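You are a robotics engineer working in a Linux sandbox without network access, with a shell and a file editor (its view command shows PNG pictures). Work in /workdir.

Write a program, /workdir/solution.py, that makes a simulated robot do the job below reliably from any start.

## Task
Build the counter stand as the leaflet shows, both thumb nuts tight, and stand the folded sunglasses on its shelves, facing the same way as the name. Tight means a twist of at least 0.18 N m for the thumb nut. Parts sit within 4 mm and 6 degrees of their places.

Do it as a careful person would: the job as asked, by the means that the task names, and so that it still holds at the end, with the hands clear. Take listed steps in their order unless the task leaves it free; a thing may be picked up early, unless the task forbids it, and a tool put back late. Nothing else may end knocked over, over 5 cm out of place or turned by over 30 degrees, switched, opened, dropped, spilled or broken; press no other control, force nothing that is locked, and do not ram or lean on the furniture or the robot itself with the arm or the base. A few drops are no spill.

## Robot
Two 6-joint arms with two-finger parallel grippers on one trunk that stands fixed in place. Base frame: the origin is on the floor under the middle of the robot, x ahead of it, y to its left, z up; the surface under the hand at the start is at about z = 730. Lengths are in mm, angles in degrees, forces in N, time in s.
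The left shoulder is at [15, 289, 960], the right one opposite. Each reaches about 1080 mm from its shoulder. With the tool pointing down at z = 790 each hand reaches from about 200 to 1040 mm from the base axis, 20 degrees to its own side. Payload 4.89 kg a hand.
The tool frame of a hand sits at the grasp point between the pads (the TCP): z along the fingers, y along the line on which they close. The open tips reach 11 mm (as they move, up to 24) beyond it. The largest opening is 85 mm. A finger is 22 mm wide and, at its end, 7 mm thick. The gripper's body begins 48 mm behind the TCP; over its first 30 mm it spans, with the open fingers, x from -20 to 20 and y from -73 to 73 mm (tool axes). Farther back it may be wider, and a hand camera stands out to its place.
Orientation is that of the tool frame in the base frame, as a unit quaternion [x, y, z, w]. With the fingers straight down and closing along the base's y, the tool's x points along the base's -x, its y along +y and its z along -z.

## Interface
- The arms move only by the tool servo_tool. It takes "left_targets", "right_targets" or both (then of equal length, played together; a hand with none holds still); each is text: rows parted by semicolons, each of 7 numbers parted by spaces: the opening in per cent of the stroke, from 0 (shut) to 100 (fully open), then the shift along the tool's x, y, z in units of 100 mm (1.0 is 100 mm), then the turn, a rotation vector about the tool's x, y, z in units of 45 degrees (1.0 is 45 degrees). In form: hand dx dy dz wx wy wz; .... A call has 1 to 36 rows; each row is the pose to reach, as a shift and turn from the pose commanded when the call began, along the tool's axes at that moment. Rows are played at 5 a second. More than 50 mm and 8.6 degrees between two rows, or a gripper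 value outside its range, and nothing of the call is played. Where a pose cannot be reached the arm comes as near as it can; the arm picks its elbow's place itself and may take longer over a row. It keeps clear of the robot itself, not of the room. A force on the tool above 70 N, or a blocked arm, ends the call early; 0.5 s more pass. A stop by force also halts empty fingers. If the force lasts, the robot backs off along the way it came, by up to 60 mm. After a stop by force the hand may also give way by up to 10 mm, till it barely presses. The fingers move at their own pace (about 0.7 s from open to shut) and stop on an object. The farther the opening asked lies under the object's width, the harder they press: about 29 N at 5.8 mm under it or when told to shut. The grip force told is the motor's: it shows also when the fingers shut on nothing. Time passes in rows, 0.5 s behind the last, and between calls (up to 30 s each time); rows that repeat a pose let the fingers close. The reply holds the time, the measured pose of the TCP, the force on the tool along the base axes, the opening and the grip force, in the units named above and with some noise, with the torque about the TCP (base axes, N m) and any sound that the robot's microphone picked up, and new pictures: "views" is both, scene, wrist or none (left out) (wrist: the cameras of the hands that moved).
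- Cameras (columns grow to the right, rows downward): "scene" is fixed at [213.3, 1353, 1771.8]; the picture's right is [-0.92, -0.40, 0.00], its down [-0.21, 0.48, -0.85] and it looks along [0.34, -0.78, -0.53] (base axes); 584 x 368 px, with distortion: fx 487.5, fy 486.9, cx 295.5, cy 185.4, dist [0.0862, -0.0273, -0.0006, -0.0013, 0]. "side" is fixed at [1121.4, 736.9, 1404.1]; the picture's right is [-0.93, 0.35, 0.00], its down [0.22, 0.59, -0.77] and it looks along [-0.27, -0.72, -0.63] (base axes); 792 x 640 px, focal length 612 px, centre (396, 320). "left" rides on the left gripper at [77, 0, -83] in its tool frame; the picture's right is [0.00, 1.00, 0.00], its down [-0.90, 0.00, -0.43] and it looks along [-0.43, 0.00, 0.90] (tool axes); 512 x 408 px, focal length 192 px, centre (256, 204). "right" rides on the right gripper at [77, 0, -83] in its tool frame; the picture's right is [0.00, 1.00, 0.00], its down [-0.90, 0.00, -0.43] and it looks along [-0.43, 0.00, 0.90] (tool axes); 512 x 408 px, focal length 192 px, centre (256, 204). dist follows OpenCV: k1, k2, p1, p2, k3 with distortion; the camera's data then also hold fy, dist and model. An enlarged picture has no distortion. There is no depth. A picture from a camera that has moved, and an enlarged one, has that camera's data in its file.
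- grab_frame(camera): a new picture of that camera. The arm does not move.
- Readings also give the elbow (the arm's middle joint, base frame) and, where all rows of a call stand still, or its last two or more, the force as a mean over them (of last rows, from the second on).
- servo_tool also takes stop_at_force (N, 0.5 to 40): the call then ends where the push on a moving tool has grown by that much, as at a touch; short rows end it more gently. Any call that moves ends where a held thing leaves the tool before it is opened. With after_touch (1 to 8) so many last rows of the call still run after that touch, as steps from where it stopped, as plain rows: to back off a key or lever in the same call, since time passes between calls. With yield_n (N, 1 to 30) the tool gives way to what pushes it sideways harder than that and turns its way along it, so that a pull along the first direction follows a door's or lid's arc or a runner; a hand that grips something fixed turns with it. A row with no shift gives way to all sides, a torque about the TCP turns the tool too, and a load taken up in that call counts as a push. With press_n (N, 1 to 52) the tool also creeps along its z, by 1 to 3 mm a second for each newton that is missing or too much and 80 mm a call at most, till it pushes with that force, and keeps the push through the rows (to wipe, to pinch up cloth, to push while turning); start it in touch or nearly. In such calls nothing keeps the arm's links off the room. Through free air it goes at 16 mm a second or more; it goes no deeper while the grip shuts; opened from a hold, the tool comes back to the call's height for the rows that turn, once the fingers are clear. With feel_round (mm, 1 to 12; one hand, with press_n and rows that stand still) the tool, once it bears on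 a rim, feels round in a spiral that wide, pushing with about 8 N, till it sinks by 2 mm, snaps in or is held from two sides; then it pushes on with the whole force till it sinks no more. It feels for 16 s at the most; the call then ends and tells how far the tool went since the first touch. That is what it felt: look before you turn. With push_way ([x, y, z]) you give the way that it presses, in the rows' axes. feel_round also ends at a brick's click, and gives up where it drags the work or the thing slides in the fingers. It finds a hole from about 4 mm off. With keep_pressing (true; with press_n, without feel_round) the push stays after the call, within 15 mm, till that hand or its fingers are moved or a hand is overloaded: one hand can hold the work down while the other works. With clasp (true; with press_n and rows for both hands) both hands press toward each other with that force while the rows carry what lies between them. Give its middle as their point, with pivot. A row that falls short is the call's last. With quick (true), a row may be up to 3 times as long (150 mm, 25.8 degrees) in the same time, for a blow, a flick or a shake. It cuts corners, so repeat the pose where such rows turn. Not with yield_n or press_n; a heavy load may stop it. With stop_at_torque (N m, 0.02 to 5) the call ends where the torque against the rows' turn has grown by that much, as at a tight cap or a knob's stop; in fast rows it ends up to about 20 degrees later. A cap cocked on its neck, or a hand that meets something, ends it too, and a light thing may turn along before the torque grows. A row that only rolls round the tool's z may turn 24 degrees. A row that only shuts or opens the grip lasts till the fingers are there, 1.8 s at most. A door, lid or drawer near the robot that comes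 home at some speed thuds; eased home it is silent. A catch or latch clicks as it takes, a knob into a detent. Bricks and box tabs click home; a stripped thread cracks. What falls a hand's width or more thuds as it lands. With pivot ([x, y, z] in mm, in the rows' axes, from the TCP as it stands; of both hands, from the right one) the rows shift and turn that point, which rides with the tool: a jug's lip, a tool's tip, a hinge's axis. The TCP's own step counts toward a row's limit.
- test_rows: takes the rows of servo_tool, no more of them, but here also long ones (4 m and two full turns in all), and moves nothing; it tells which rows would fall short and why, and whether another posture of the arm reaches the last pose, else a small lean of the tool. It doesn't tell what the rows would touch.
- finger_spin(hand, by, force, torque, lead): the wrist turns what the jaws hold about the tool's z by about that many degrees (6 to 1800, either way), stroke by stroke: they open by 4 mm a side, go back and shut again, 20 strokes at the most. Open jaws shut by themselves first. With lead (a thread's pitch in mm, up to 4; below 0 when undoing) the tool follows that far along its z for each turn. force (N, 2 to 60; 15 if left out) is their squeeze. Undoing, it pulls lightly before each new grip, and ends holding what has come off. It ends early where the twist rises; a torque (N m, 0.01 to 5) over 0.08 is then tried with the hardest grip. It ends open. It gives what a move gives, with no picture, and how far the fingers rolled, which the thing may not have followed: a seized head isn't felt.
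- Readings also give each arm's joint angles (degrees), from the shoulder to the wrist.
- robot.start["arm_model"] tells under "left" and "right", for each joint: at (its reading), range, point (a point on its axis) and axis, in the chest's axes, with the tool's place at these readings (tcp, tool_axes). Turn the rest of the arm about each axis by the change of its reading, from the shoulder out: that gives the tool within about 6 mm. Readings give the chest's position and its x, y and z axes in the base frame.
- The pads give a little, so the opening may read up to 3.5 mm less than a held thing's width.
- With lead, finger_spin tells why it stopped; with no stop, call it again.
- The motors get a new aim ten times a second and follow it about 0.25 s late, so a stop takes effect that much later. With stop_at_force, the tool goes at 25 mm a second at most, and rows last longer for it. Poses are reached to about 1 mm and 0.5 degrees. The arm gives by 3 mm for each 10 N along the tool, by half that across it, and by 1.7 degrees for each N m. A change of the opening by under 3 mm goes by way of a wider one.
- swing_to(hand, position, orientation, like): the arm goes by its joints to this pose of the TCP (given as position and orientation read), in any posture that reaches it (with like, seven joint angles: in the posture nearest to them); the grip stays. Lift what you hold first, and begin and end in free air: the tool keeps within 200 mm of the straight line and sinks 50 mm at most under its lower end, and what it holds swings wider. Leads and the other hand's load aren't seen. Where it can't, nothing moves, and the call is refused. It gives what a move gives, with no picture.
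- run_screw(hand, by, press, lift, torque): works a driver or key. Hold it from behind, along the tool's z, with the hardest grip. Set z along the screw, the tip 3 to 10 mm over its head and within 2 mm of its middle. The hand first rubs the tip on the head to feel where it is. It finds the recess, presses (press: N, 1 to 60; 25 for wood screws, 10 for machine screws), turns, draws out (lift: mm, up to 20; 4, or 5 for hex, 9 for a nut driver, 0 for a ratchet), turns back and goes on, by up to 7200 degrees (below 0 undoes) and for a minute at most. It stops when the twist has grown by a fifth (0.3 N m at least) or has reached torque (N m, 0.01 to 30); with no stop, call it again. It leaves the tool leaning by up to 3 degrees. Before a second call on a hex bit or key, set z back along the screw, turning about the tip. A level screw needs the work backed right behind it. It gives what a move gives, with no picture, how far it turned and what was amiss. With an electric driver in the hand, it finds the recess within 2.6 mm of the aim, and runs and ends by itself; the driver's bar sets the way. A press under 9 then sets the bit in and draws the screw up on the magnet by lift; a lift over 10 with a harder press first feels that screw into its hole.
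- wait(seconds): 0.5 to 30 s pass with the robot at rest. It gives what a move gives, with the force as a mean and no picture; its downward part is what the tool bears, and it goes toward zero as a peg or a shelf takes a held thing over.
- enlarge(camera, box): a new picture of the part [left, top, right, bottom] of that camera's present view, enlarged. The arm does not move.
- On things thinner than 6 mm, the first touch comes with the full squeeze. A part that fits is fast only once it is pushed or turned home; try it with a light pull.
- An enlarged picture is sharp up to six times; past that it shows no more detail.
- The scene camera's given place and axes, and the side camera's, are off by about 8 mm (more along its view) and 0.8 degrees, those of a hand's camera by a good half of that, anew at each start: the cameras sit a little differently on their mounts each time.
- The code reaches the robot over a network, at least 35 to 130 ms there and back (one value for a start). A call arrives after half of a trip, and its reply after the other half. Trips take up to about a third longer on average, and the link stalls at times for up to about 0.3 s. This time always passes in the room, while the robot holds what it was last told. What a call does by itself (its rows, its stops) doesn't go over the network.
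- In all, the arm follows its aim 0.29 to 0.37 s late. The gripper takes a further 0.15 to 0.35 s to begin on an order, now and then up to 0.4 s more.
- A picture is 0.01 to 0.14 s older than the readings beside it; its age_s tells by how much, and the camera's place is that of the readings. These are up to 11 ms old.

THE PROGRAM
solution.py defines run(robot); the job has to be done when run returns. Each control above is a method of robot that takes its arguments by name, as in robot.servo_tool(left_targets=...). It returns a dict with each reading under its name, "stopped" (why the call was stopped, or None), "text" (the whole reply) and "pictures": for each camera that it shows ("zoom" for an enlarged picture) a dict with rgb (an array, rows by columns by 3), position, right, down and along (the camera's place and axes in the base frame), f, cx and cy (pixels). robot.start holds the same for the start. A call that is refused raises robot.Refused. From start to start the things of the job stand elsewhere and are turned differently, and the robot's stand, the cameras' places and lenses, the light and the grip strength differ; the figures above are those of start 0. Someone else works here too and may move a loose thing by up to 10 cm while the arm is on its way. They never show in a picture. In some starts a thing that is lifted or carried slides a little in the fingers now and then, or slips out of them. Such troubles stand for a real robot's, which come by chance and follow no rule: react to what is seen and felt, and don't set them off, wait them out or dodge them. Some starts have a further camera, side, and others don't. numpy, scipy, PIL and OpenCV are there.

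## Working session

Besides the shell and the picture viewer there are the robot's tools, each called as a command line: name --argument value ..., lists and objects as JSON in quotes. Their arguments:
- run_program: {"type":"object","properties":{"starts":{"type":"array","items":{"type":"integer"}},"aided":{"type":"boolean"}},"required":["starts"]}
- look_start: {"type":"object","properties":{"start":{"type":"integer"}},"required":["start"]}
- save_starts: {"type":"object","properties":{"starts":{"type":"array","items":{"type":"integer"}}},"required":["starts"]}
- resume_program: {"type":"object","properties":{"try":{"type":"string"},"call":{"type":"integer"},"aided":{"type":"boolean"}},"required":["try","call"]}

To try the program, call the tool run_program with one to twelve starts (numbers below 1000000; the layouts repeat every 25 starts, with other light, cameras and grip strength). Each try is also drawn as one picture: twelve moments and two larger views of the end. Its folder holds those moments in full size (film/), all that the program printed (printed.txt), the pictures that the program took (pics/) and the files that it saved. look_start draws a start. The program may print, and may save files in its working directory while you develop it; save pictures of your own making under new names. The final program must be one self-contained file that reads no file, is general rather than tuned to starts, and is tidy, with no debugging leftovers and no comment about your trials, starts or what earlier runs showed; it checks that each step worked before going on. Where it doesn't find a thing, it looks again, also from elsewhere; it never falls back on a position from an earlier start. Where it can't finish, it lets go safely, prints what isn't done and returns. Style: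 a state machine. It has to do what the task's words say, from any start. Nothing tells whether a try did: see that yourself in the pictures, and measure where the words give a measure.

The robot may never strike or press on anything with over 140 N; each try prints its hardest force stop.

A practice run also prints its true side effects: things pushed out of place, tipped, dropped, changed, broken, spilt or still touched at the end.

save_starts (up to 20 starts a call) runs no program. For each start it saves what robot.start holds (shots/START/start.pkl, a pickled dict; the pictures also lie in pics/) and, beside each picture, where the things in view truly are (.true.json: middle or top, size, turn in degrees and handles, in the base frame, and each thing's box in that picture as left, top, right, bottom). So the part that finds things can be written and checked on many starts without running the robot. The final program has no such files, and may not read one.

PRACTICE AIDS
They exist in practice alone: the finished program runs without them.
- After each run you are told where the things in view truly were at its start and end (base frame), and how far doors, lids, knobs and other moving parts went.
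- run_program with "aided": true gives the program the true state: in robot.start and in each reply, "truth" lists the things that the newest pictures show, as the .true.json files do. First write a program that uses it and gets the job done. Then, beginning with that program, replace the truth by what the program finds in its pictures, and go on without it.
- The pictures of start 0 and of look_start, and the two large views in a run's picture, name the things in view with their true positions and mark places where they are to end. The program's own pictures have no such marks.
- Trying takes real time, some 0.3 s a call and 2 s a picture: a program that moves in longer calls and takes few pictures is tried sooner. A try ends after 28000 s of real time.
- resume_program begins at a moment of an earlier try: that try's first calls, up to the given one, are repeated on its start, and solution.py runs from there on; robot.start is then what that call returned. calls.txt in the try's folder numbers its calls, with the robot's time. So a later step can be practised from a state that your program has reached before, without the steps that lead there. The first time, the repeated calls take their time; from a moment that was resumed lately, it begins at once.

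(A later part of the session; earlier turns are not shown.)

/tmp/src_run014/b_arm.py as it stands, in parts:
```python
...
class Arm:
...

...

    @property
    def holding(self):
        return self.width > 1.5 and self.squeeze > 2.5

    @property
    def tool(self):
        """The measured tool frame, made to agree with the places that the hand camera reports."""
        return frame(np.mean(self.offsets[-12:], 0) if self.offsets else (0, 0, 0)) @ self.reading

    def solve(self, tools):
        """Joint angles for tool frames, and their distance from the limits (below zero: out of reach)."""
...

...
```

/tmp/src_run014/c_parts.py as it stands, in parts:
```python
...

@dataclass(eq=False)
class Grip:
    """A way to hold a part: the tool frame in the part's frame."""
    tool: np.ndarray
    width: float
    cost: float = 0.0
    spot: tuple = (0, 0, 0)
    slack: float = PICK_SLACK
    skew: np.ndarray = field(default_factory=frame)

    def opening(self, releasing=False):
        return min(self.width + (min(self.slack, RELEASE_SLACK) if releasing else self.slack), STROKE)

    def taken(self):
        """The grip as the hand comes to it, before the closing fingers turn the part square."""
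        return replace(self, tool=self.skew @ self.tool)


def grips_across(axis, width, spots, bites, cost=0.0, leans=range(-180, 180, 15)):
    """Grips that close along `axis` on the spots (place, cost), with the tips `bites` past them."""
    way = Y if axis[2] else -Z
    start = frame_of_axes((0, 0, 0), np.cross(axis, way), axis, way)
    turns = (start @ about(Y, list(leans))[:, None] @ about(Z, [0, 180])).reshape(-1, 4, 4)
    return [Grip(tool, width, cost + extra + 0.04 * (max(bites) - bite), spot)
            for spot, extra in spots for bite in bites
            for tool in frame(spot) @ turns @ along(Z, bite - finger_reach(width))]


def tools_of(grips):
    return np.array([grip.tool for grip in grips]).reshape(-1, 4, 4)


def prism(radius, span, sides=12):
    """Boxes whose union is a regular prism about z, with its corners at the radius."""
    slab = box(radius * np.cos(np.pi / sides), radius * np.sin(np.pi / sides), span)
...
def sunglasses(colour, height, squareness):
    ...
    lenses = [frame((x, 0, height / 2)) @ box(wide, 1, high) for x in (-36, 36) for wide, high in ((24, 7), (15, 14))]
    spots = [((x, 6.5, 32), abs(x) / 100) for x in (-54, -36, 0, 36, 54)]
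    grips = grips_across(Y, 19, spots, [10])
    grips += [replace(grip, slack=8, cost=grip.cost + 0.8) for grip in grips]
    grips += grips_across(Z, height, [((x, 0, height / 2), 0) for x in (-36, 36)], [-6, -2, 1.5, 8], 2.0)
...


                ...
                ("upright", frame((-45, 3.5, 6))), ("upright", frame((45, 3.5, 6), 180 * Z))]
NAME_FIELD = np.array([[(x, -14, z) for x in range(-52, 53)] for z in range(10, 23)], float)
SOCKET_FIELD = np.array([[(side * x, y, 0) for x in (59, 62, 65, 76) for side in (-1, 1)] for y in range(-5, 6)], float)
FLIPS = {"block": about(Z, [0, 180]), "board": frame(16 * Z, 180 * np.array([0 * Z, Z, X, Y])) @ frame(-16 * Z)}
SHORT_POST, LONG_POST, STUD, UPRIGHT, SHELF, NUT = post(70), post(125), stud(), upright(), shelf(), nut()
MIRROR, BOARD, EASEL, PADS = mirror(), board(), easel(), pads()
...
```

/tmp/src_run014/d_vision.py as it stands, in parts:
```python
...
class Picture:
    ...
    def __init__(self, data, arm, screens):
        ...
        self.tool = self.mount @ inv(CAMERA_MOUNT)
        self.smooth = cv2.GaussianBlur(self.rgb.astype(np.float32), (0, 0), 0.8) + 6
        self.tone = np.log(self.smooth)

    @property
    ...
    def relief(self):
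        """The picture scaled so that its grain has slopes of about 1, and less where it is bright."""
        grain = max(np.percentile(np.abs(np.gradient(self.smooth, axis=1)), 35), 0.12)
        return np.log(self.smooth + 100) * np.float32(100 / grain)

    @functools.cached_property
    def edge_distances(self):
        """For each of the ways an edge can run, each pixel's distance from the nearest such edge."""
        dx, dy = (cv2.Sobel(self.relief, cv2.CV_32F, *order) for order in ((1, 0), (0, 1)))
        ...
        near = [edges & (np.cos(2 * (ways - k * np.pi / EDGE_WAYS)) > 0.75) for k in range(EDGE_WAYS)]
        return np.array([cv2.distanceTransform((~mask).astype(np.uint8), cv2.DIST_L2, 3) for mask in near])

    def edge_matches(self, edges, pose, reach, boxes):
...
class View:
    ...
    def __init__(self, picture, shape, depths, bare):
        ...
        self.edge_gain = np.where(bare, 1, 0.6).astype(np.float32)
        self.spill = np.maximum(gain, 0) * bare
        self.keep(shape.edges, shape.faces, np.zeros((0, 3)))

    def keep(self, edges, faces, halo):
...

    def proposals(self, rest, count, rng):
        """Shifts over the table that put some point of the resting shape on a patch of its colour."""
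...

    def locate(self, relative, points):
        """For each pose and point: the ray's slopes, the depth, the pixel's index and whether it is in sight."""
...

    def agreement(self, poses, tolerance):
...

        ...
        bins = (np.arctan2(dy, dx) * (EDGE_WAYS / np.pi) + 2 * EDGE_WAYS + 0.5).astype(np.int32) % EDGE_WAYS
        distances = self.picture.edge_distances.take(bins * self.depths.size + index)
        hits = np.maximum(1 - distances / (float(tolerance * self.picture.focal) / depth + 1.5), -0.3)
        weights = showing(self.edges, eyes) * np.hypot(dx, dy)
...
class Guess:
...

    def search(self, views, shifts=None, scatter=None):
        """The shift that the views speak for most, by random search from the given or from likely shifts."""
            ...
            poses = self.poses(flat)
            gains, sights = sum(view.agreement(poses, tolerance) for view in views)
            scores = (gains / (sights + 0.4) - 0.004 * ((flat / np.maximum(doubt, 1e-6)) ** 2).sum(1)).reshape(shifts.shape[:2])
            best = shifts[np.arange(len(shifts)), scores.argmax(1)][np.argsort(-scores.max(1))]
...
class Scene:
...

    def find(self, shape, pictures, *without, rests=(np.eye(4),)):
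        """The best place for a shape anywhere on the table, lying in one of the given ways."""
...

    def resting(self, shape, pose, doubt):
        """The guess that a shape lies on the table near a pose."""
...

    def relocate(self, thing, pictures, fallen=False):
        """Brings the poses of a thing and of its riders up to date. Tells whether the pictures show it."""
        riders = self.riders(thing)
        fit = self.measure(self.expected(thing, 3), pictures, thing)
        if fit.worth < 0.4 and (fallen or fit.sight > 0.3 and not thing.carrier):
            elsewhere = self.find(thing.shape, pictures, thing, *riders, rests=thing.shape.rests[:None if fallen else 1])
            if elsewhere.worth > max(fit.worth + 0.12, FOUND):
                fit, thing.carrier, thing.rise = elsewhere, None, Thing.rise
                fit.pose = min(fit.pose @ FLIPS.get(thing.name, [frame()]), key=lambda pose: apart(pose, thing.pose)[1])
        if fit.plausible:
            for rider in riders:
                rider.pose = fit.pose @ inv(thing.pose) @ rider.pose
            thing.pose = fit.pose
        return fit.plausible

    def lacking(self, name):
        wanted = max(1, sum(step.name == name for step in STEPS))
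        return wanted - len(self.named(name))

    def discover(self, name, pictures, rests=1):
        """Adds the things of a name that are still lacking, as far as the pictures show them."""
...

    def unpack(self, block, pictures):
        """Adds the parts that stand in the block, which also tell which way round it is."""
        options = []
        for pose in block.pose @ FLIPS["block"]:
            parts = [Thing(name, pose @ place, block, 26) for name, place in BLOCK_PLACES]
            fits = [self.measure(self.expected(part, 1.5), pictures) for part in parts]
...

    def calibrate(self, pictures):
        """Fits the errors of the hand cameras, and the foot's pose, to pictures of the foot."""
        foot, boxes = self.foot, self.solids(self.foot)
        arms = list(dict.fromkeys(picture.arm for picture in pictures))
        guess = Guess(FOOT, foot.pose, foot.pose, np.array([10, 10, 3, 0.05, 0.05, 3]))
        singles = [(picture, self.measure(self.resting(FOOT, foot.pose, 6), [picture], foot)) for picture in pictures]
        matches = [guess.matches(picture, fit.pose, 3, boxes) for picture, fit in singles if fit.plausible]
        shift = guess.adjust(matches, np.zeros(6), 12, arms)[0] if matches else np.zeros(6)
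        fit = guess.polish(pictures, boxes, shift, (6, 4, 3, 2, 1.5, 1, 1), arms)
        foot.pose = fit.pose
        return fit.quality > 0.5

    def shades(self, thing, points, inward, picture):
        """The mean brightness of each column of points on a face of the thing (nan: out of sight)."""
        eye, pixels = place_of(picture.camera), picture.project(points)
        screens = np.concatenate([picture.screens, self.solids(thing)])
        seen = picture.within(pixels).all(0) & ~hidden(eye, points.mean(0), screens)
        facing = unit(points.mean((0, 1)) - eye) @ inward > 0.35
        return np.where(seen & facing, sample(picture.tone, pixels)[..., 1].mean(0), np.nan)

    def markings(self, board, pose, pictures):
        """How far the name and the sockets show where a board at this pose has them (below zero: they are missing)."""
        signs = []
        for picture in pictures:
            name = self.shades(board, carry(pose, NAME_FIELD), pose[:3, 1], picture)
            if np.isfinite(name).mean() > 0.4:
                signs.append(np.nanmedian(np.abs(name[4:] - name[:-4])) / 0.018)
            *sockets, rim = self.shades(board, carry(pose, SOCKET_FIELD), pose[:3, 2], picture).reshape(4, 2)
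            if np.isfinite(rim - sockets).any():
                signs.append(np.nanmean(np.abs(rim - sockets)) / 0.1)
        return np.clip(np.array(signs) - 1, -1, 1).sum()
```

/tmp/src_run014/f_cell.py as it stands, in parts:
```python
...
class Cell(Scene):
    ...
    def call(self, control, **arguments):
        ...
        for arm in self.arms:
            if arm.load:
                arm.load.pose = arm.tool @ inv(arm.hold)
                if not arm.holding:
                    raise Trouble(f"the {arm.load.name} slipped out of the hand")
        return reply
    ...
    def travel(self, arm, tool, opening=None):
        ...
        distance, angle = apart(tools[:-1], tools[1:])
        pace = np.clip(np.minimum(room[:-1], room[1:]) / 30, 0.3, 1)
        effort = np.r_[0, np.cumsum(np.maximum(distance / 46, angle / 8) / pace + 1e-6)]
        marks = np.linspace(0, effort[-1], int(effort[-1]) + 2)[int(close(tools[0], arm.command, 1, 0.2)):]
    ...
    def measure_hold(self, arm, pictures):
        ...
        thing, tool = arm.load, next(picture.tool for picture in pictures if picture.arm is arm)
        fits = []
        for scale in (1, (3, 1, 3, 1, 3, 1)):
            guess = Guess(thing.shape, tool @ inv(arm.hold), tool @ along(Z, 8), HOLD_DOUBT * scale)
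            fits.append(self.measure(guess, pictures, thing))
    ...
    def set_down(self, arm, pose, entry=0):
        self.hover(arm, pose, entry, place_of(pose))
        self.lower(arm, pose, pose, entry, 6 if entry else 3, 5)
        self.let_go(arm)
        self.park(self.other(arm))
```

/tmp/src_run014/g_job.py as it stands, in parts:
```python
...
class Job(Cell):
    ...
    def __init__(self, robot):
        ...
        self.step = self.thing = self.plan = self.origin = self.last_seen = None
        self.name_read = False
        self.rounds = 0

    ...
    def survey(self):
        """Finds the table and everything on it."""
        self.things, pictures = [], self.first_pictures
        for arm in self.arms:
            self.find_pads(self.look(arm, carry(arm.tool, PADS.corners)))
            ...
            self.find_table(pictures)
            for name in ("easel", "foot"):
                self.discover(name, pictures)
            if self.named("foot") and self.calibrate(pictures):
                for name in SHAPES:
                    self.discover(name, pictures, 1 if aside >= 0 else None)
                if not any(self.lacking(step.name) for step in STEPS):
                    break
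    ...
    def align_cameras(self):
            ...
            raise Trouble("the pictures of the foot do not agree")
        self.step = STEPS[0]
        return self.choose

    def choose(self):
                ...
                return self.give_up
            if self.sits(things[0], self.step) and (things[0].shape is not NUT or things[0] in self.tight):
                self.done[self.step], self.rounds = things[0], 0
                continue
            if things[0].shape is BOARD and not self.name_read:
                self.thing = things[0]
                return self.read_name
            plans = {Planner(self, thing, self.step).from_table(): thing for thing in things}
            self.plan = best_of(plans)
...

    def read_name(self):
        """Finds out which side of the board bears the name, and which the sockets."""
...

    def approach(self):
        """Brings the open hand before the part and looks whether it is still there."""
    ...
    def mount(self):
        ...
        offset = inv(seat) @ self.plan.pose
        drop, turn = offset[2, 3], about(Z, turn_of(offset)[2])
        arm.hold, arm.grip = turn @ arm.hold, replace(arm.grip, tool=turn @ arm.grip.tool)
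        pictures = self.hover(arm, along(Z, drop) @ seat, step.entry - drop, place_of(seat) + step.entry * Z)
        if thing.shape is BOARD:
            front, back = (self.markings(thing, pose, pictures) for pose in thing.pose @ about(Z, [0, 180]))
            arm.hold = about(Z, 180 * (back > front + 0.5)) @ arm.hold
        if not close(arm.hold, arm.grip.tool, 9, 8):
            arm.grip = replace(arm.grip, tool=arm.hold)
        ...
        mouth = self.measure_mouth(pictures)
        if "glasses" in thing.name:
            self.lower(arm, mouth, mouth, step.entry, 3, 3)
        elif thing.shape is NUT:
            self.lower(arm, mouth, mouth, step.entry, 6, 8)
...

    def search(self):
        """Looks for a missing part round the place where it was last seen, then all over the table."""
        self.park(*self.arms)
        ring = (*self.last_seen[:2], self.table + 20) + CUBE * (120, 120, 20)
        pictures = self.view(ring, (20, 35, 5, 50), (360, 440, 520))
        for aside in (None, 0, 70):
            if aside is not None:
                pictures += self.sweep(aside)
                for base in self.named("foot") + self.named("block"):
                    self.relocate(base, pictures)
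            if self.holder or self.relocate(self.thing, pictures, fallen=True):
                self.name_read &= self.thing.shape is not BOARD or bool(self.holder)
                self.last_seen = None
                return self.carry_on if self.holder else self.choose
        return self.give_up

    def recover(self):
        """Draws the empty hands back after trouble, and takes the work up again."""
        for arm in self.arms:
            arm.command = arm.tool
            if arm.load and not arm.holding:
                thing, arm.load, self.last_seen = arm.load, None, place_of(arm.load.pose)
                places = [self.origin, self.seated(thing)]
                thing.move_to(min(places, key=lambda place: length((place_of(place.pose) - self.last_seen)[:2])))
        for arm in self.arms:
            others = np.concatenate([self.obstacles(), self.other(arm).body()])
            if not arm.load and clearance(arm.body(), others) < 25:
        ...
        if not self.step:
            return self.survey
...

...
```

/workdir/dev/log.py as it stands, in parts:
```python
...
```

View /tmp/m.png

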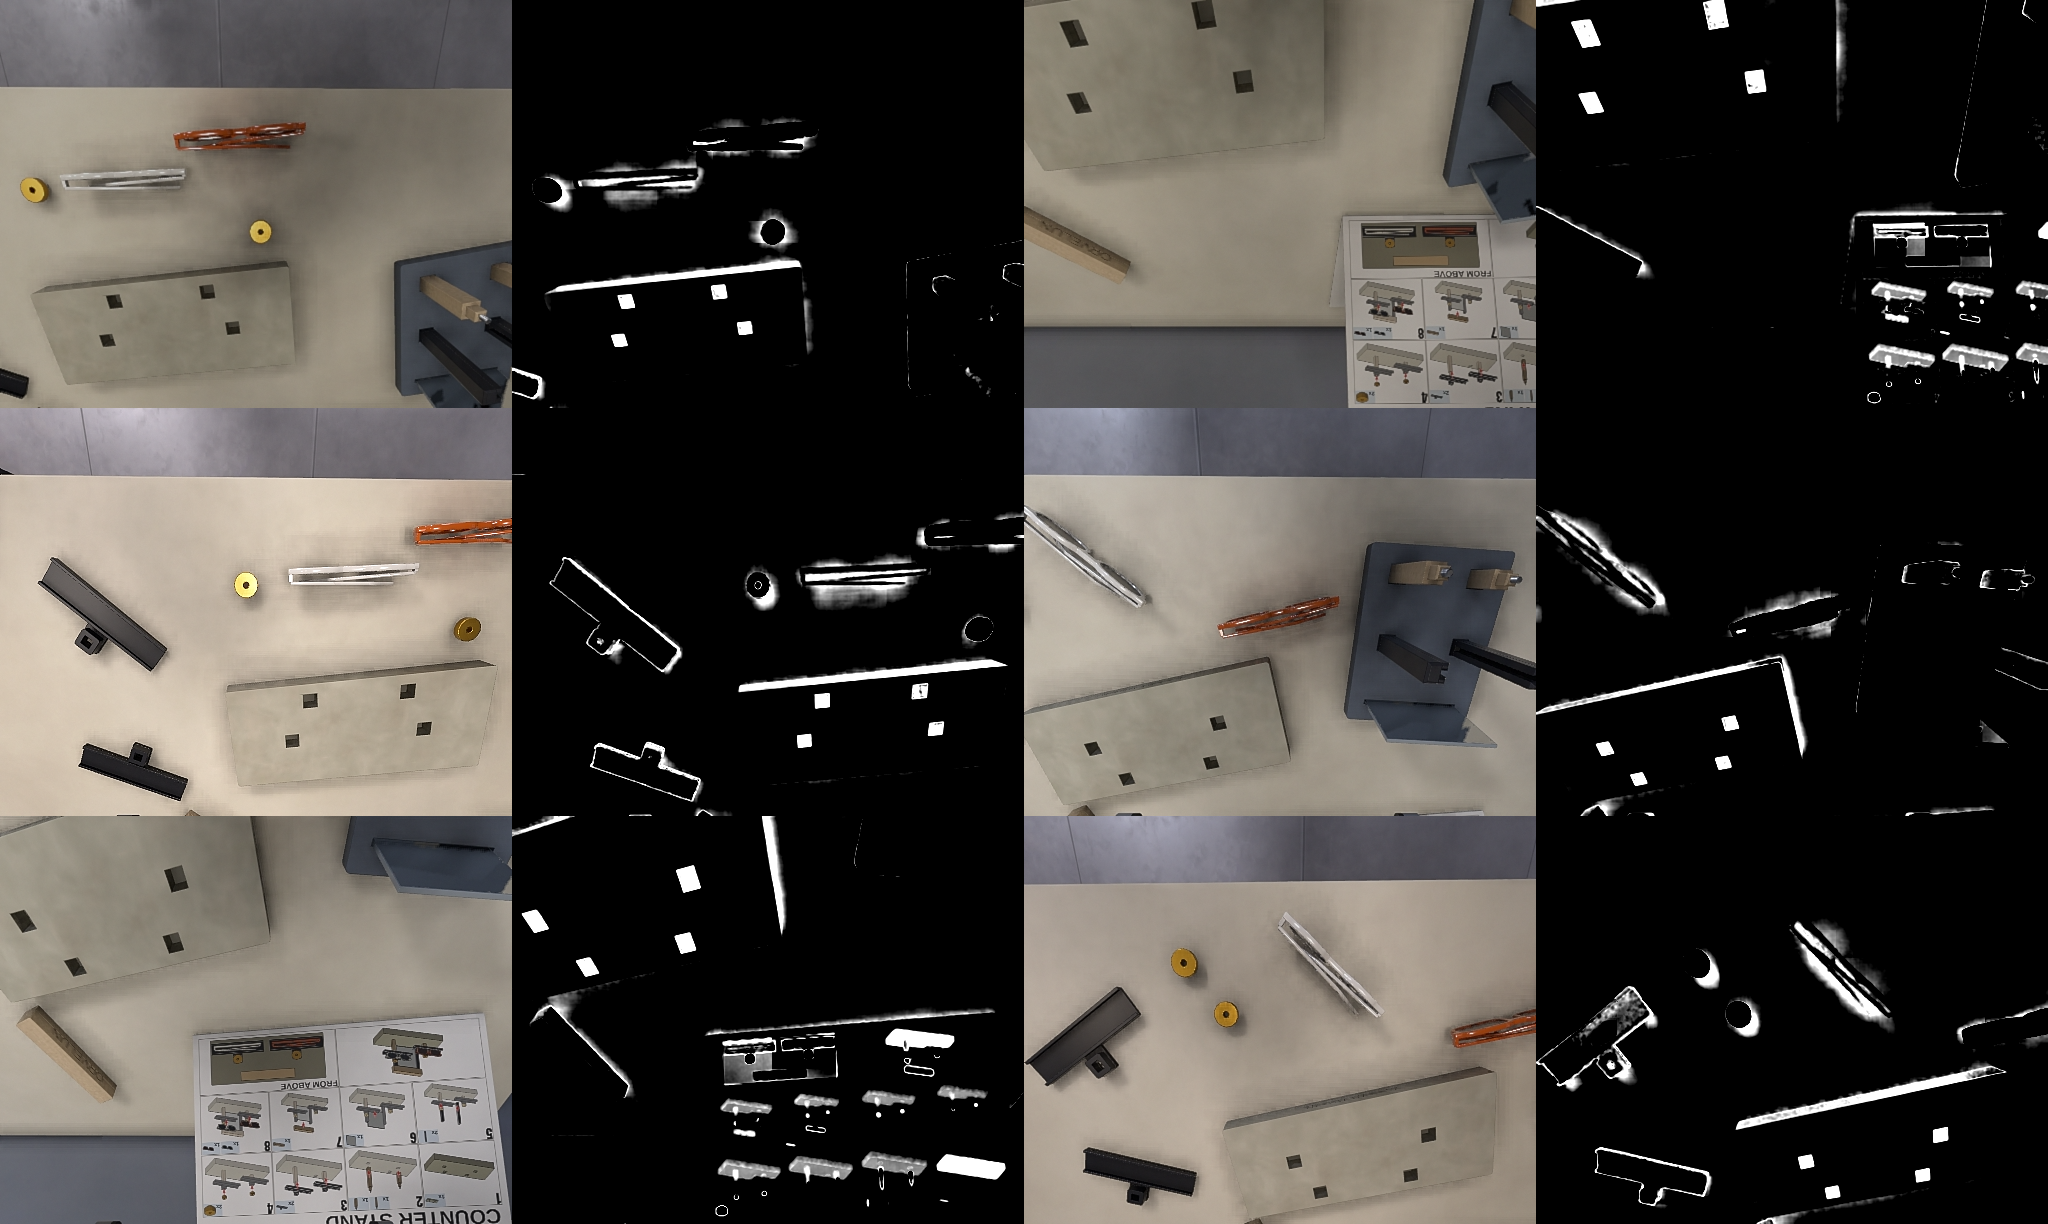

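```bash
cd /workdir && cat > /tmp/e.py <<'EOF'
import sys,re; sys.path.insert(0,'/workdir/dev')
from ed import sub
def between(path,a,b):
    s=open('/workdir/'+path).read(); i=s.index(a); return s[i:s.index(b,i)] if b else s[i:]
sub('src/c_parts.py',
('''    spots = [((x, 6.5, 32), abs(x) / 100) for x in (-54, -36, 0, 36, 54)]
    grips = grips_across(Y, 19, spots, [10])
''','''    grips = [grip for x, depth in ((-54, 12), (-24, 19), (0, 18.3), (36, 17), (54, 16))
             for grip in grips_across(Y, depth, [((x, depth / 2 - 3, 32), abs(x) / 100)], [10])]
'''),
(between('src/c_parts.py','NAME_FIELD =','SHORT_POST, LONG_POST'),''),
('''@dataclass(eq=False)
class Thing:
    """A thing on the table, or on its `carrier`, from which it comes free when lifted by `rise`."""
    name: str
    pose: np.ndarray
    carrier: "Thing" = None
    rise: float = 15.0
''','''@dataclass
class Mark:
    """Columns of points on a face, whose brightness differs from that `aside` of them by more than `contrast`."""
    points: np.ndarray
    aside: np.ndarray
    inward: np.ndarray
    contrast: float


def flips(height, turns):
    """The ways to turn a part that leave its outline as it is."""
    return (frame(height / 2 * Z) @ about(X, [0, 180])[:, None] @ about(Z, turns) @ frame(-height / 2 * Z)).reshape(-1, 4, 4)


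FLIPS = {"board": flips(32, [0, 180]), "upright": flips(178, [0, 90, 180, 270])}
MARKS = {"board": [Mark(np.array([[(x, -14, z) for x in range(-52, 49)] for z in range(10, 23)]), 4 * X, Y, 0.018)]
         + [Mark(np.array([[(side * x, y, 0) for x in range(60, 65)] for y in range(-5, 6)]), 14 * side * X, Z, 0.1)
            for side in (-1, 1)],
         "upright": [Mark(np.array([[(9, 0, z + row) for z in span] for row in range(4)]), 5.7 * side * Y, -X, 0.12)
                     for span in (range(40, 136, 4), range(154, 170, 2)) for side in (-1, 1)]}


@dataclass(eq=False)
class Thing:
    """A thing on the table, or on its `carrier`, from which it comes free when lifted by `rise`.

    It is `unsure` while its marks have yet to tell which way round it is.
    """
    name: str
    pose: np.ndarray
    carrier: "Thing" = None
    rise: float = 15.0
    unsure: bool = False
'''))
sub('src/d_vision.py',
('''        self.smooth = cv2.GaussianBlur(self.rgb.astype(np.float32), (0, 0), 0.8) + 6
        self.tone = np.log(self.smooth)
''','''
    @property
    def smooth(self):
        return cv2.GaussianBlur(self.rgb.astype(np.float32), (0, 0), 0.8) + 6

    @property
    def tone(self):
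        return np.log(self.smooth)
'''),
('''        grain = max(np.percentile(np.abs(np.gradient(self.smooth, axis=1)), 35), 0.12)
        return np.log(self.smooth + 100) * np.float32(100 / grain)
''','''        smooth = self.smooth
        grain = max(np.percentile(np.abs(np.gradient(smooth, axis=1)), 35), 0.12)
        return np.log(smooth + 100) * np.float32(100 / grain)
'''),
('''each pixel's distance from the nearest such edge."""''','''each pixel's distance from the nearest such edge, in quarter pixels."""'''),
('''        return np.array([cv2.distanceTransform((~mask).astype(np.uint8), cv2.DIST_L2, 3) for mask in near])
''','''        distances = (cv2.distanceTransform((~mask).astype(np.uint8), cv2.DIST_L2, 3) for mask in near)
        return np.array([np.minimum(4 * np.minimum(plane, 64) + 0.5, 255).astype(np.uint8) for plane in distances])
'''),
('''        distances = self.picture.edge_distances.take(bins * self.depths.size + index)
''','''        distances = self.picture.edge_distances.take(bins * self.depths.size + index) / np.float32(4)
'''),
(between('src/d_vision.py','    def proposals(','    def locate('),
'''    def proposals(self, rest, heights, tilt, count, rng):
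        """Shifts that put some point of the shape on a patch of its colour.

        The shape lies as in `rest`, with its middle at one of the heights, and is propped up by about `tilt`.
        """
        pixels = np.argwhere(self.likely)[:, ::-1].astype(float)
        if not len(pixels):
            return np.zeros((0, 6))
        turns = about(Z, rng.uniform(-180, 180, count)) @ frame(turn=rng.normal(size=(count, 3)) * (tilt, tilt, 0))
        corners = carry(rest, self.shape.corners)
        heights = rng.choice(heights, count) + corners[:, 2].min() - carry(turns, corners)[..., 2].min(1)
        points = carry(turns @ rest, rng.choice(self.faces[:, 0], count)[:, None])[:, 0]
        eye, rays = place_of(self.picture.camera), self.picture.rays(rng.choice(pixels, count))
        places = eye + rays * ((heights + points[:, 2] - eye[2]) / rays[:, 2])[:, None] - points
        return np.column_stack([places, turn_of(turns)])

'''),
('''        self.spill = np.maximum(gain, 0) * bare
''','''        self.spill = np.maximum(gain, 0) * bare
        self.likely = self.gain > 0.4 if shape.colour else bare
'''),
('''            gains, sights = sum(view.agreement(poses, tolerance) for view in views)
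''','''            gains, sights = np.hstack([sum(view.agreement(batch, tolerance) for view in views)
                                       for batch in np.array_split(poses, len(poses) // 1000 + 1)])
'''),
(between('src/d_vision.py','    def find(self','    def resting('),
'''    def find(self, shape, pictures, *without, fallen=False):
        """The best place for a shape: upright on the table or, if it has fallen, lying or leaning anywhere."""
        views = self.views(shape, pictures, *without)
        if not fallen:
            return self.scan(views, without, frame(), [self.table])
        levels = [self.table] + [base.corners[:, 2].max() for base in self.named("foot") + self.named("block")]
        lying, leaning = (max((self.scan(views, without, rest, levels, tilt) for rest in shape.rests), key=Fit.worth.fget)
                          for tilt in (0, 20))
        return leaning if leaning.worth > lying.worth + 0.06 else lying

    def scan(self, views, without, rest, levels, tilt=0):
        """The best fit of the views' shape where it lies as in `rest` on one of the levels, propped up by about `tilt`."""
        shape, rng = views[0].shape, np.random.default_rng(2)
        middle = carry(rest, shape.middle[None])[0]
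        rest, areas = frame(-middle) @ rest, np.sqrt([view.likely.sum() for view in views])
        counts = 3000 * len(levels) * areas / (areas.sum() + 1e-9)
        shifts = np.concatenate([view.proposals(rest, levels + middle[2], tilt, int(count) + 1, rng)
                                 for view, count in zip(views, counts)])
        if not len(shifts):
            return Fit(frame())
        free = np.array([1, 1, tilt > 0, tilt > 0, tilt > 0, 1])
        scatter = (3 + shape.radius / 25) * np.repeat([1, 80 / shape.radius], 3)
        guess = Guess(shape, rest, frame(), np.full(6, 1e4))
        guess = self.resting(shape, guess.poses(guess.search(views, shifts, scatter * free)), 5)
        return self.confirm(replace(guess, doubt=np.repeat(guess.doubt[[0, 5]], 3) * free), views, without)

'''),
(between('src/d_vision.py','    def relocate(','    def lacking('),
'''    def relocate(self, thing, pictures, fallen=False):
        """Brings the poses of a thing and of its riders up to date. Tells whether the pictures show it."""
        riders = self.riders(thing)
        fit = self.measure(self.expected(thing, 3), pictures, thing)
        if fallen or fit.worth < 0.4 and fit.sight > 0.3 and not thing.carrier:
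            elsewhere = self.find(thing.shape, pictures, thing, *riders, fallen=fallen)
            if elsewhere.worth > max(fit.worth + (0.12 if thing.carrier or not fallen else 0), FOUND):
                fit, thing.carrier, thing.rise, thing.unsure = elsewhere, None, Thing.rise, thing.name in MARKS
                if thing.shape is BLOCK:
                    fit.pose = min(fit.pose @ about(Z, [0, 180]), key=lambda pose: apart(pose, thing.pose)[1])
        if fit.plausible:
            for rider in riders:
                rider.pose = fit.pose @ inv(thing.pose) @ rider.pose
            thing.pose = fit.pose
        return fit.plausible

'''),
(between('src/d_vision.py','    def discover(','    def unpack('),
'''    def discover(self, name, pictures, fallen=False):
        """Adds the things of a name that are still lacking, as far as the pictures show them."""
        for _ in range(self.lacking(name)):
            fit = self.find(SHAPES[name], pictures, fallen=fallen)
            if fit.worth > FOUND:
                self.things.append(Thing(name, fit.pose, unsure=name in MARKS))
                if name == "block":
                    self.unpack(self.things[-1], pictures)

    def spot_foot(self, picture):
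        """The foot's pose, if a picture shows its four holes."""
        _, _, sizes, middles = cv2.connectedComponentsWithStats((picture.tint("pit") > 0.5).astype(np.uint8))
        eye, rays = place_of(picture.camera), picture.rays(middles)
        depths = (self.table + FOOT_HEIGHT - eye[2]) / rays[:, 2]
        areas = sizes[:, 4] * (depths / picture.focal) ** 2 / -rays[:, 2]
        holes = (eye + rays * depths[:, None])[(areas > 120) & (areas < 600) & (sizes[:, 4] > 0.3 * sizes[:, 2:4].max(1) ** 2)]
        for left, right in itertools.permutations(holes - FOOT_HEIGHT * Z, 2):
            x = unit(right - left)
            pose = frame_of_axes((left + right) / 2, x, np.cross(Z, x), Z) @ along(Y, -FOOT_HOLES[0, 1])
            if length(carry(pose, np.insert(FOOT_HOLES, 2, FOOT_HEIGHT, 1))[:, None] - holes).min(1).max() < 8:
                return pose
        return None

'''),
('''        for pose in block.pose @ FLIPS["block"]:
''','''        for pose in block.pose @ about(Z, [0, 180]):
'''),
(between('src/d_vision.py','    def calibrate(',None),
'''    def calibrate(self, pictures):
        """Fits the errors of the hand cameras, and the foot's pose, to pictures of the foot."""
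        spotted = {picture: pose for picture in pictures if (pose := self.spot_foot(picture)) is not None}
        if not spotted:
            return False
        poses = np.array(list(spotted.values()))
        pose = poses[length(place_of(poses)[:, None] - place_of(poses)).sum(1).argmin()]
        others = self.named("foot")
        boxes, arms = self.solids(*others), list(dict.fromkeys(picture.arm for picture in pictures))
        guess = Guess(FOOT, pose, pose, np.array([10, 10, 3, 0.05, 0.05, 3]))
        singles = {picture: self.measure(self.resting(FOOT, own, 3), [picture], *others) for picture, own in spotted.items()}
        matches = [guess.matches(picture, fit.pose, 3, boxes) for picture, fit in singles.items()]
        shift = guess.adjust(list(filter(None, matches)), np.zeros(6), 12, arms)[0]
        fit = guess.polish(pictures, boxes, shift, (6, 4, 3, 2, 1.5, 1, 1), arms)
        self.things = [thing for thing in self.things if thing not in others] + [Thing("foot", fit.pose)]
        return fit.quality > 0.5

    def markings(self, thing, pose, pictures):
        """How far the pictures show the marks of a thing where this pose has them (below zero: they are missing)."""
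        signs = []
        for picture, mark in itertools.product(pictures, MARKS[thing.name]):
            points, eye = carry(pose, np.array([mark.points, mark.points + mark.aside])), place_of(picture.camera)
            if unit(points.mean((0, 1, 2)) - eye) @ pose[:3, :3] @ mark.inward > 0.35:
                pixels, screens = picture.project(points), np.concatenate([picture.screens, self.solids(thing)])
                seen = (picture.within(pixels) & ~hidden(eye, points, screens)).all((0, 1))
                if seen.mean() > 0.4:
                    on, beside = sample(picture.tone, pixels)[..., 1].mean(1)
                    signs.append(np.median(np.abs(on - beside)[seen]) / mark.contrast)
        return np.clip(np.array(signs) - 1, -1, 1).sum()


'''))
sub('src/f_cell.py',
('''        pace = np.clip(np.minimum(room[:-1], room[1:]) / 30, 0.3, 1)
''','''        if arm.load:
            room = np.minimum(room, length(place_of(tools) - place_of(tool)) / 4)
        pace = np.clip(np.minimum(room[:-1], room[1:]) / 30, 0.3, 1)
'''),
('''        fits = []
        for scale in (1, (3, 1, 3, 1, 3, 1)):
''','''        fits, jammed = [], arm.width > arm.grip.width + 1.2 and "glasses" not in thing.name
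        for scale in (1, (3, 3, 3, 8, 3, 8) if jammed else (3, 1, 3, 1, 3, 1)):
'''),
('''        self.lower(arm, pose, pose, entry, 6 if entry else 3, 5)
''','''        self.lower(arm, pose, pose, entry, 6 if entry else 3, 7)
'''))
sub('src/g_job.py',
('''        self.name_read = False
''',''),
('''        self.things, pictures = [], self.first_pictures
''','''        self.things, self.first_pictures = [], []
        pictures = self.first_pictures
'''),
('''            for name in ("easel", "foot"):
                self.discover(name, pictures)
            if self.named("foot") and self.calibrate(pictures):
                for name in SHAPES:
                    self.discover(name, pictures, 1 if aside >= 0 else None)
''','''            self.discover("easel", pictures)
            if self.calibrate(pictures):
                for name in SHAPES:
                    self.discover(name, pictures, fallen=aside < 0 and bool(SHAPES[name].grips))
'''),
('''        self.step = STEPS[0]
''','''        self.step, self.first_pictures = STEPS[0], []
'''),
('''            if self.sits(things[0], self.step) and (things[0].shape is not NUT or things[0] in self.tight):
''','''            if self.sits(things[0], self.step) and not things[0].unsure and (things[0].shape is not NUT or things[0] in self.tight):
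'''),
('''            if things[0].shape is BOARD and not self.name_read:
                self.thing = things[0]
                return self.read_name
''','''            if things[0].shape is BOARD and things[0].unsure:
                self.thing = things[0]
                return self.identify
'''),
(between('src/g_job.py','    def read_name(','    def approach('),
'''    def identify(self):
        """Looks at the part from one side after another, till its marks tell which way round it is."""
        thing, holder, turns = self.thing, self.holder, FLIPS[self.thing.name]
        votes, likely = 0, np.ones(len(turns), bool)
        self.park(*self.arms)
        for distance in (260, 200, 340, 260):
            faces = carry(thing.pose @ turns[likely], np.array([mark.inward for mark in MARKS[thing.name]]))
            faces = (faces - place_of(thing.pose @ turns[likely])[:, None]).reshape(-1, 3)
            pictures = self.view(thing.corners, (55, 45, 65), distance + np.array([0, 100, 220]),
                                 lambda rays, _: 4 * (1 - (rays @ faces.T).max(1)))
            if holder:
                pictures.append(self.look(holder, thing.corners))
                self.measure_hold(holder, pictures)
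            elif not self.relocate(thing, pictures):
                return self.miss(thing)
            votes += np.array([self.markings(thing, pose, pictures) for pose in thing.pose @ turns])
            likely = votes > votes.max() - 0.3
            if likely.sum() == 1:
                turn = turns[likely][0]
                thing.pose, thing.unsure = thing.pose @ turn, False
                if holder:
                    holder.turn_load(turn)
                    self.origin.pose = self.origin.pose @ turn
                return self.carry_on if holder else self.choose
        raise Trouble(f"it can't be made out which way round the {thing.name} is")

'''),
('''        drop, turn = offset[2, 3], about(Z, turn_of(offset)[2])
        arm.hold, arm.grip = turn @ arm.hold, replace(arm.grip, tool=turn @ arm.grip.tool)
''','''        drop = offset[2, 3]
        arm.turn_load(about(Z, -turn_of(offset)[2]))
'''),
(between('src/g_job.py','        if thing.shape is BOARD:\n            front','        if not close(arm.hold'),
'''        if thing.unsure:
            return self.identify
'''),
('''        if "glasses" in thing.name:
            self.lower(arm, mouth, mouth, step.entry, 3, 3)
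''','''        if "glasses" in thing.name:
            self.lower(arm, *[blend(mouth, seat, 0.5)] * 2, step.entry, 3, 3)
'''),
(between('src/g_job.py','    def search(','    def give_up('),
'''    def search(self):
        """Looks for a missing part round the place where it was last seen, then all over the table."""
        thing = self.thing
        self.park(*self.arms)
        ring = (*self.last_seen[:2], self.table + 30) + CUBE * (140, 140, 30)
        pictures = self.view(ring, (20, 35, 5, 50), (360, 440, 520))
        for aside in (None, 0, 70):
            if aside is not None:
                pictures += self.sweep(aside)
            for base in self.named("foot") + self.named("block"):
                fit = self.measure(self.expected(base, 1), pictures, base)
                if fit.sight > 0.3 and fit.agreement < 0.1 and fit.quality < 0.4:
                    self.relocate(base, pictures)
            if self.holder:
                self.last_seen = None
                return self.carry_on
            if self.relocate(thing, pictures, fallen=True):
                nearer = self.view(thing.corners, (35, 20, 50), 170 + thing.shape.radius + np.array([0, 80, 160]))
                if self.relocate(thing, nearer + pictures[:2], fallen=True):
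                    self.last_seen = None
                    return self.choose
        return self.give_up

    def recover(self):
        """Draws the empty hands back after trouble, and takes the work up again."""
        for arm in self.arms:
            arm.command = arm.tool
        for arm in self.arms:
            dropped = arm.load and not arm.holding
            if dropped:
                thing, arm.load, self.last_seen = arm.load, None, place_of(arm.load.pose)
                places = [self.origin, self.seated(thing)]
                thing.move_to(min(places, key=lambda place: length((place_of(place.pose) - self.last_seen)[:2])))
            others = np.concatenate([self.obstacles(), self.other(arm).body()])
            if dropped or not arm.load and clearance(arm.body(), others) < 25:
                self.set_fingers(arm, max(arm.opening, min(arm.width + RELEASE_SLACK, STROKE)))
                self.glide(arm, arm.command @ along(Z, -STAND_OFF), stop_at_force=15)
        if not self.step:
            return self.survey
        if self.holder:
            return self.search if self.last_seen is not None and not self.holder.load is self.thing else self.carry_on
        return self.choose if self.last_seen is None else self.search

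'''))
sub('src/g_job.py',('''        if self.holder:
            return self.search if self.last_seen is not None and not self.holder.load is self.thing else self.carry_on
        return self.choose if self.last_seen is None else self.search
''','''        if self.last_seen is not None:
            return self.search
        return self.carry_on if self.holder else self.choose
'''),
('''            faces = carry(thing.pose @ turns[likely], np.array([mark.inward for mark in MARKS[thing.name]]))
            faces = (faces - place_of(thing.pose @ turns[likely])[:, None]).reshape(-1, 3)
''','''            faces = np.concatenate([(thing.pose @ turns[likely])[:, :3, :3] @ mark.inward for mark in MARKS[thing.name]])
'''))
sub('src/b_arm.py',
('''    def solve(self, tools):''','''    def turn_load(self, turn):
        """Takes the load to be turned within its own outline."""
        self.hold, self.grip = inv(turn) @ self.hold, replace(self.grip, tool=inv(turn) @ self.grip.tool)

    def solve(self, tools):'''))
sub('dev/log.py',('choose read_name approach','choose identify approach'),
("ok=super().calibrate(pictures); self.keep","ok=super().calibrate(pictures)\n        if not self.named('foot'): print('     no foot'); return ok\n        self.keep"),
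("    print(' '*2000+'\\nt=%.0f done %d/12'%(j.t,len(j.done)),","    import resource\n    print(' '*2000+'\\nt=%.0f done %d/12 rss %d cpu %.0f'%(j.t,len(j.done),resource.getrusage(0).ru_maxrss/1024,time.process_time()),"))
sub('dev/fake.py',('S.Scene.calibrate=lambda s,p:True',"S.Scene.calibrate=lambda s,p:bool(s.named('foot')) or not s.things.append(S.Thing('foot',dict(f.W)['foot']))"))
EOF
python /tmp/e.py && ./build.sh dev/log.py && cd dev && cat > sv2.py <<'EOF'
"""replay the survey from a run's pics"""
from pz import *
import multiprocessing as mp, resource
def one(run):
    Z_,arms=zooms(run); S=Scene(); t0=time.time(); n=int(run.split('start')[1]); W=things(n%25)
    for d,a in zip(Z_,arms.values()): S.find_pads(Picture(d,a,np.zeros((0,4,4))))
    P=[]
    for k,d in enumerate(Z_[2:10]):
        p=Picture(d,arms['left' if k%8<4 else 'right'],np.zeros((0,4,4))); p.screens=p.tool@gripper_boxes(STROKE)[:-3]; P.append(p)
    del Z_
    S.find_table(P); S.discover('easel',P); sp=''.join('-' if S.spot_foot(p) is None else 'F' for p in P); ok=S.calibrate(P)
    for name in SHAPES: S.discover(name,P)
    errs=[]
    for t in S.things:
        c=[apart(t.pose,w.pose) for w in W if w.name==t.name]
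        if c: errs.append((min(c)[0],t.name))
    return '%s %s %s things %d worst %.1f %s lacking %s %.0fs rss %d'%(run,sp,ok,len(S.things),*max(errs),[n for n in SHAPES if S.lacking(n)],time.time()-t0,resource.getrusage(0).ru_maxrss/1024)
if __name__=='__main__':
    runs=sorted(p.split('/')[-1] for pat in sys.argv[1].split(',') for p in glob.glob('/workdir/runs/'+pat))
    for r in mp.Pool(2).imap(one,runs): print(r,flush=True)
EOF
time python sv2.py '014*'
```

```text
import 2.9
014_start1 --FF--F- True things 15 worst 1.9 mirror lacking [] 37s rss 161
014_start10 --F---F- True things 15 worst 2.8 mirror lacking [] 37s rss 160
014_start11 --F---F- True things 15 worst 2.4 block lacking [] 32s rss 172
014_start12 --FF--F- True things 15 worst 2.6 board lacking [] 34s rss 170
014_start13 --FF--FF True things 15 worst 4.2 mirror lacking [] 32s rss 182
014_start15 --FF--FF True things 15 worst 4.0 mirror lacking [] 28s rss 180
014_start17 ---F---F True things 15 worst 3.9 mirror lacking [] 35s rss 190
014_start4 --F---F- True things 15 worst 3.9 mirror lacking [] 34s rss 191
014_start5 --F---FF True things 15 worst 3.7 mirror lacking [] 34s rss 201
014_start7 --FF--F- True things 15 worst 2.9 mirror lacking [] 33s rss 201
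014_start8 --FF--F- True things 15 worst 5.5 mirror lacking [] 36s rss 208
014_start9 --F---F- True things 15 worst 2.9 mirror lacking [] 36s rss 212
real	3m31.888s
user	6m37.080s
sys	0m1.552s
```

```bash
cd /workdir; ls; wc -l src/*.py; cat build.sh; ls dev runs
```

```text
build.sh
dev
pics
runs
shots
solution.py
src
start0
summ.py
summ.txt
   153 src/a_geometry.py
   118 src/b_arm.py
   328 src/c_parts.py
   564 src/d_vision.py
   287 src/e_plan.py
   245 src/f_cell.py
   344 src/g_job.py
  2039 total
#!/bin/bash
# usage: build.sh [extra files appended] -> /workdir/solution.py
cd /workdir; cat src/[a-z]_*.py "$@" > solution.py
dev:
aid1.py
b1.py
b2.py
bench.py
cal0.pkl
cal2.py
cl.py
col.py
cs.py
e1.py
e2.py
e3.py
e4.py
e5.py
ed.py
fake.py
fb.py
fg.py
fg2.py
fg3.py
gl.py
kin0.py
lay.py
log.py
m1.py
m2.py
m3.py
m4.py
m5.py
meas.py
mk.py
mont.py
mp.py
n1.py
newcams.pkl
nz.py
off.py
pads.py
pz.py
qlib.py
r1.py
sv.py
sv2.py
t1.py
t2.py
t3.py
t4.py
t5.py
v1.py
v2.py
v3.py
v4.py
v5.py
v6.py
v7.py
v8.py
v9.py
vl.py

runs:
003_start4
004_start4
005_start0
006_start0
007_start0
008_start0
009_start0
009_start1
009_start10
009_start11
009_start2
009_start3
009_start4
009_start5
009_start6
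009_start7
009_start8
009_start9
010_start0
010_start2
010_start3
010_start6
011_start2
012_start0
012_start2
012_start3
012_start6
013_start0
013_start2
013_start3
013_start6
014_start1
014_start10
014_start11
014_start12
014_start13
014_start15
014_start17
014_start4
014_start5
014_start7
014_start8
014_start9
```

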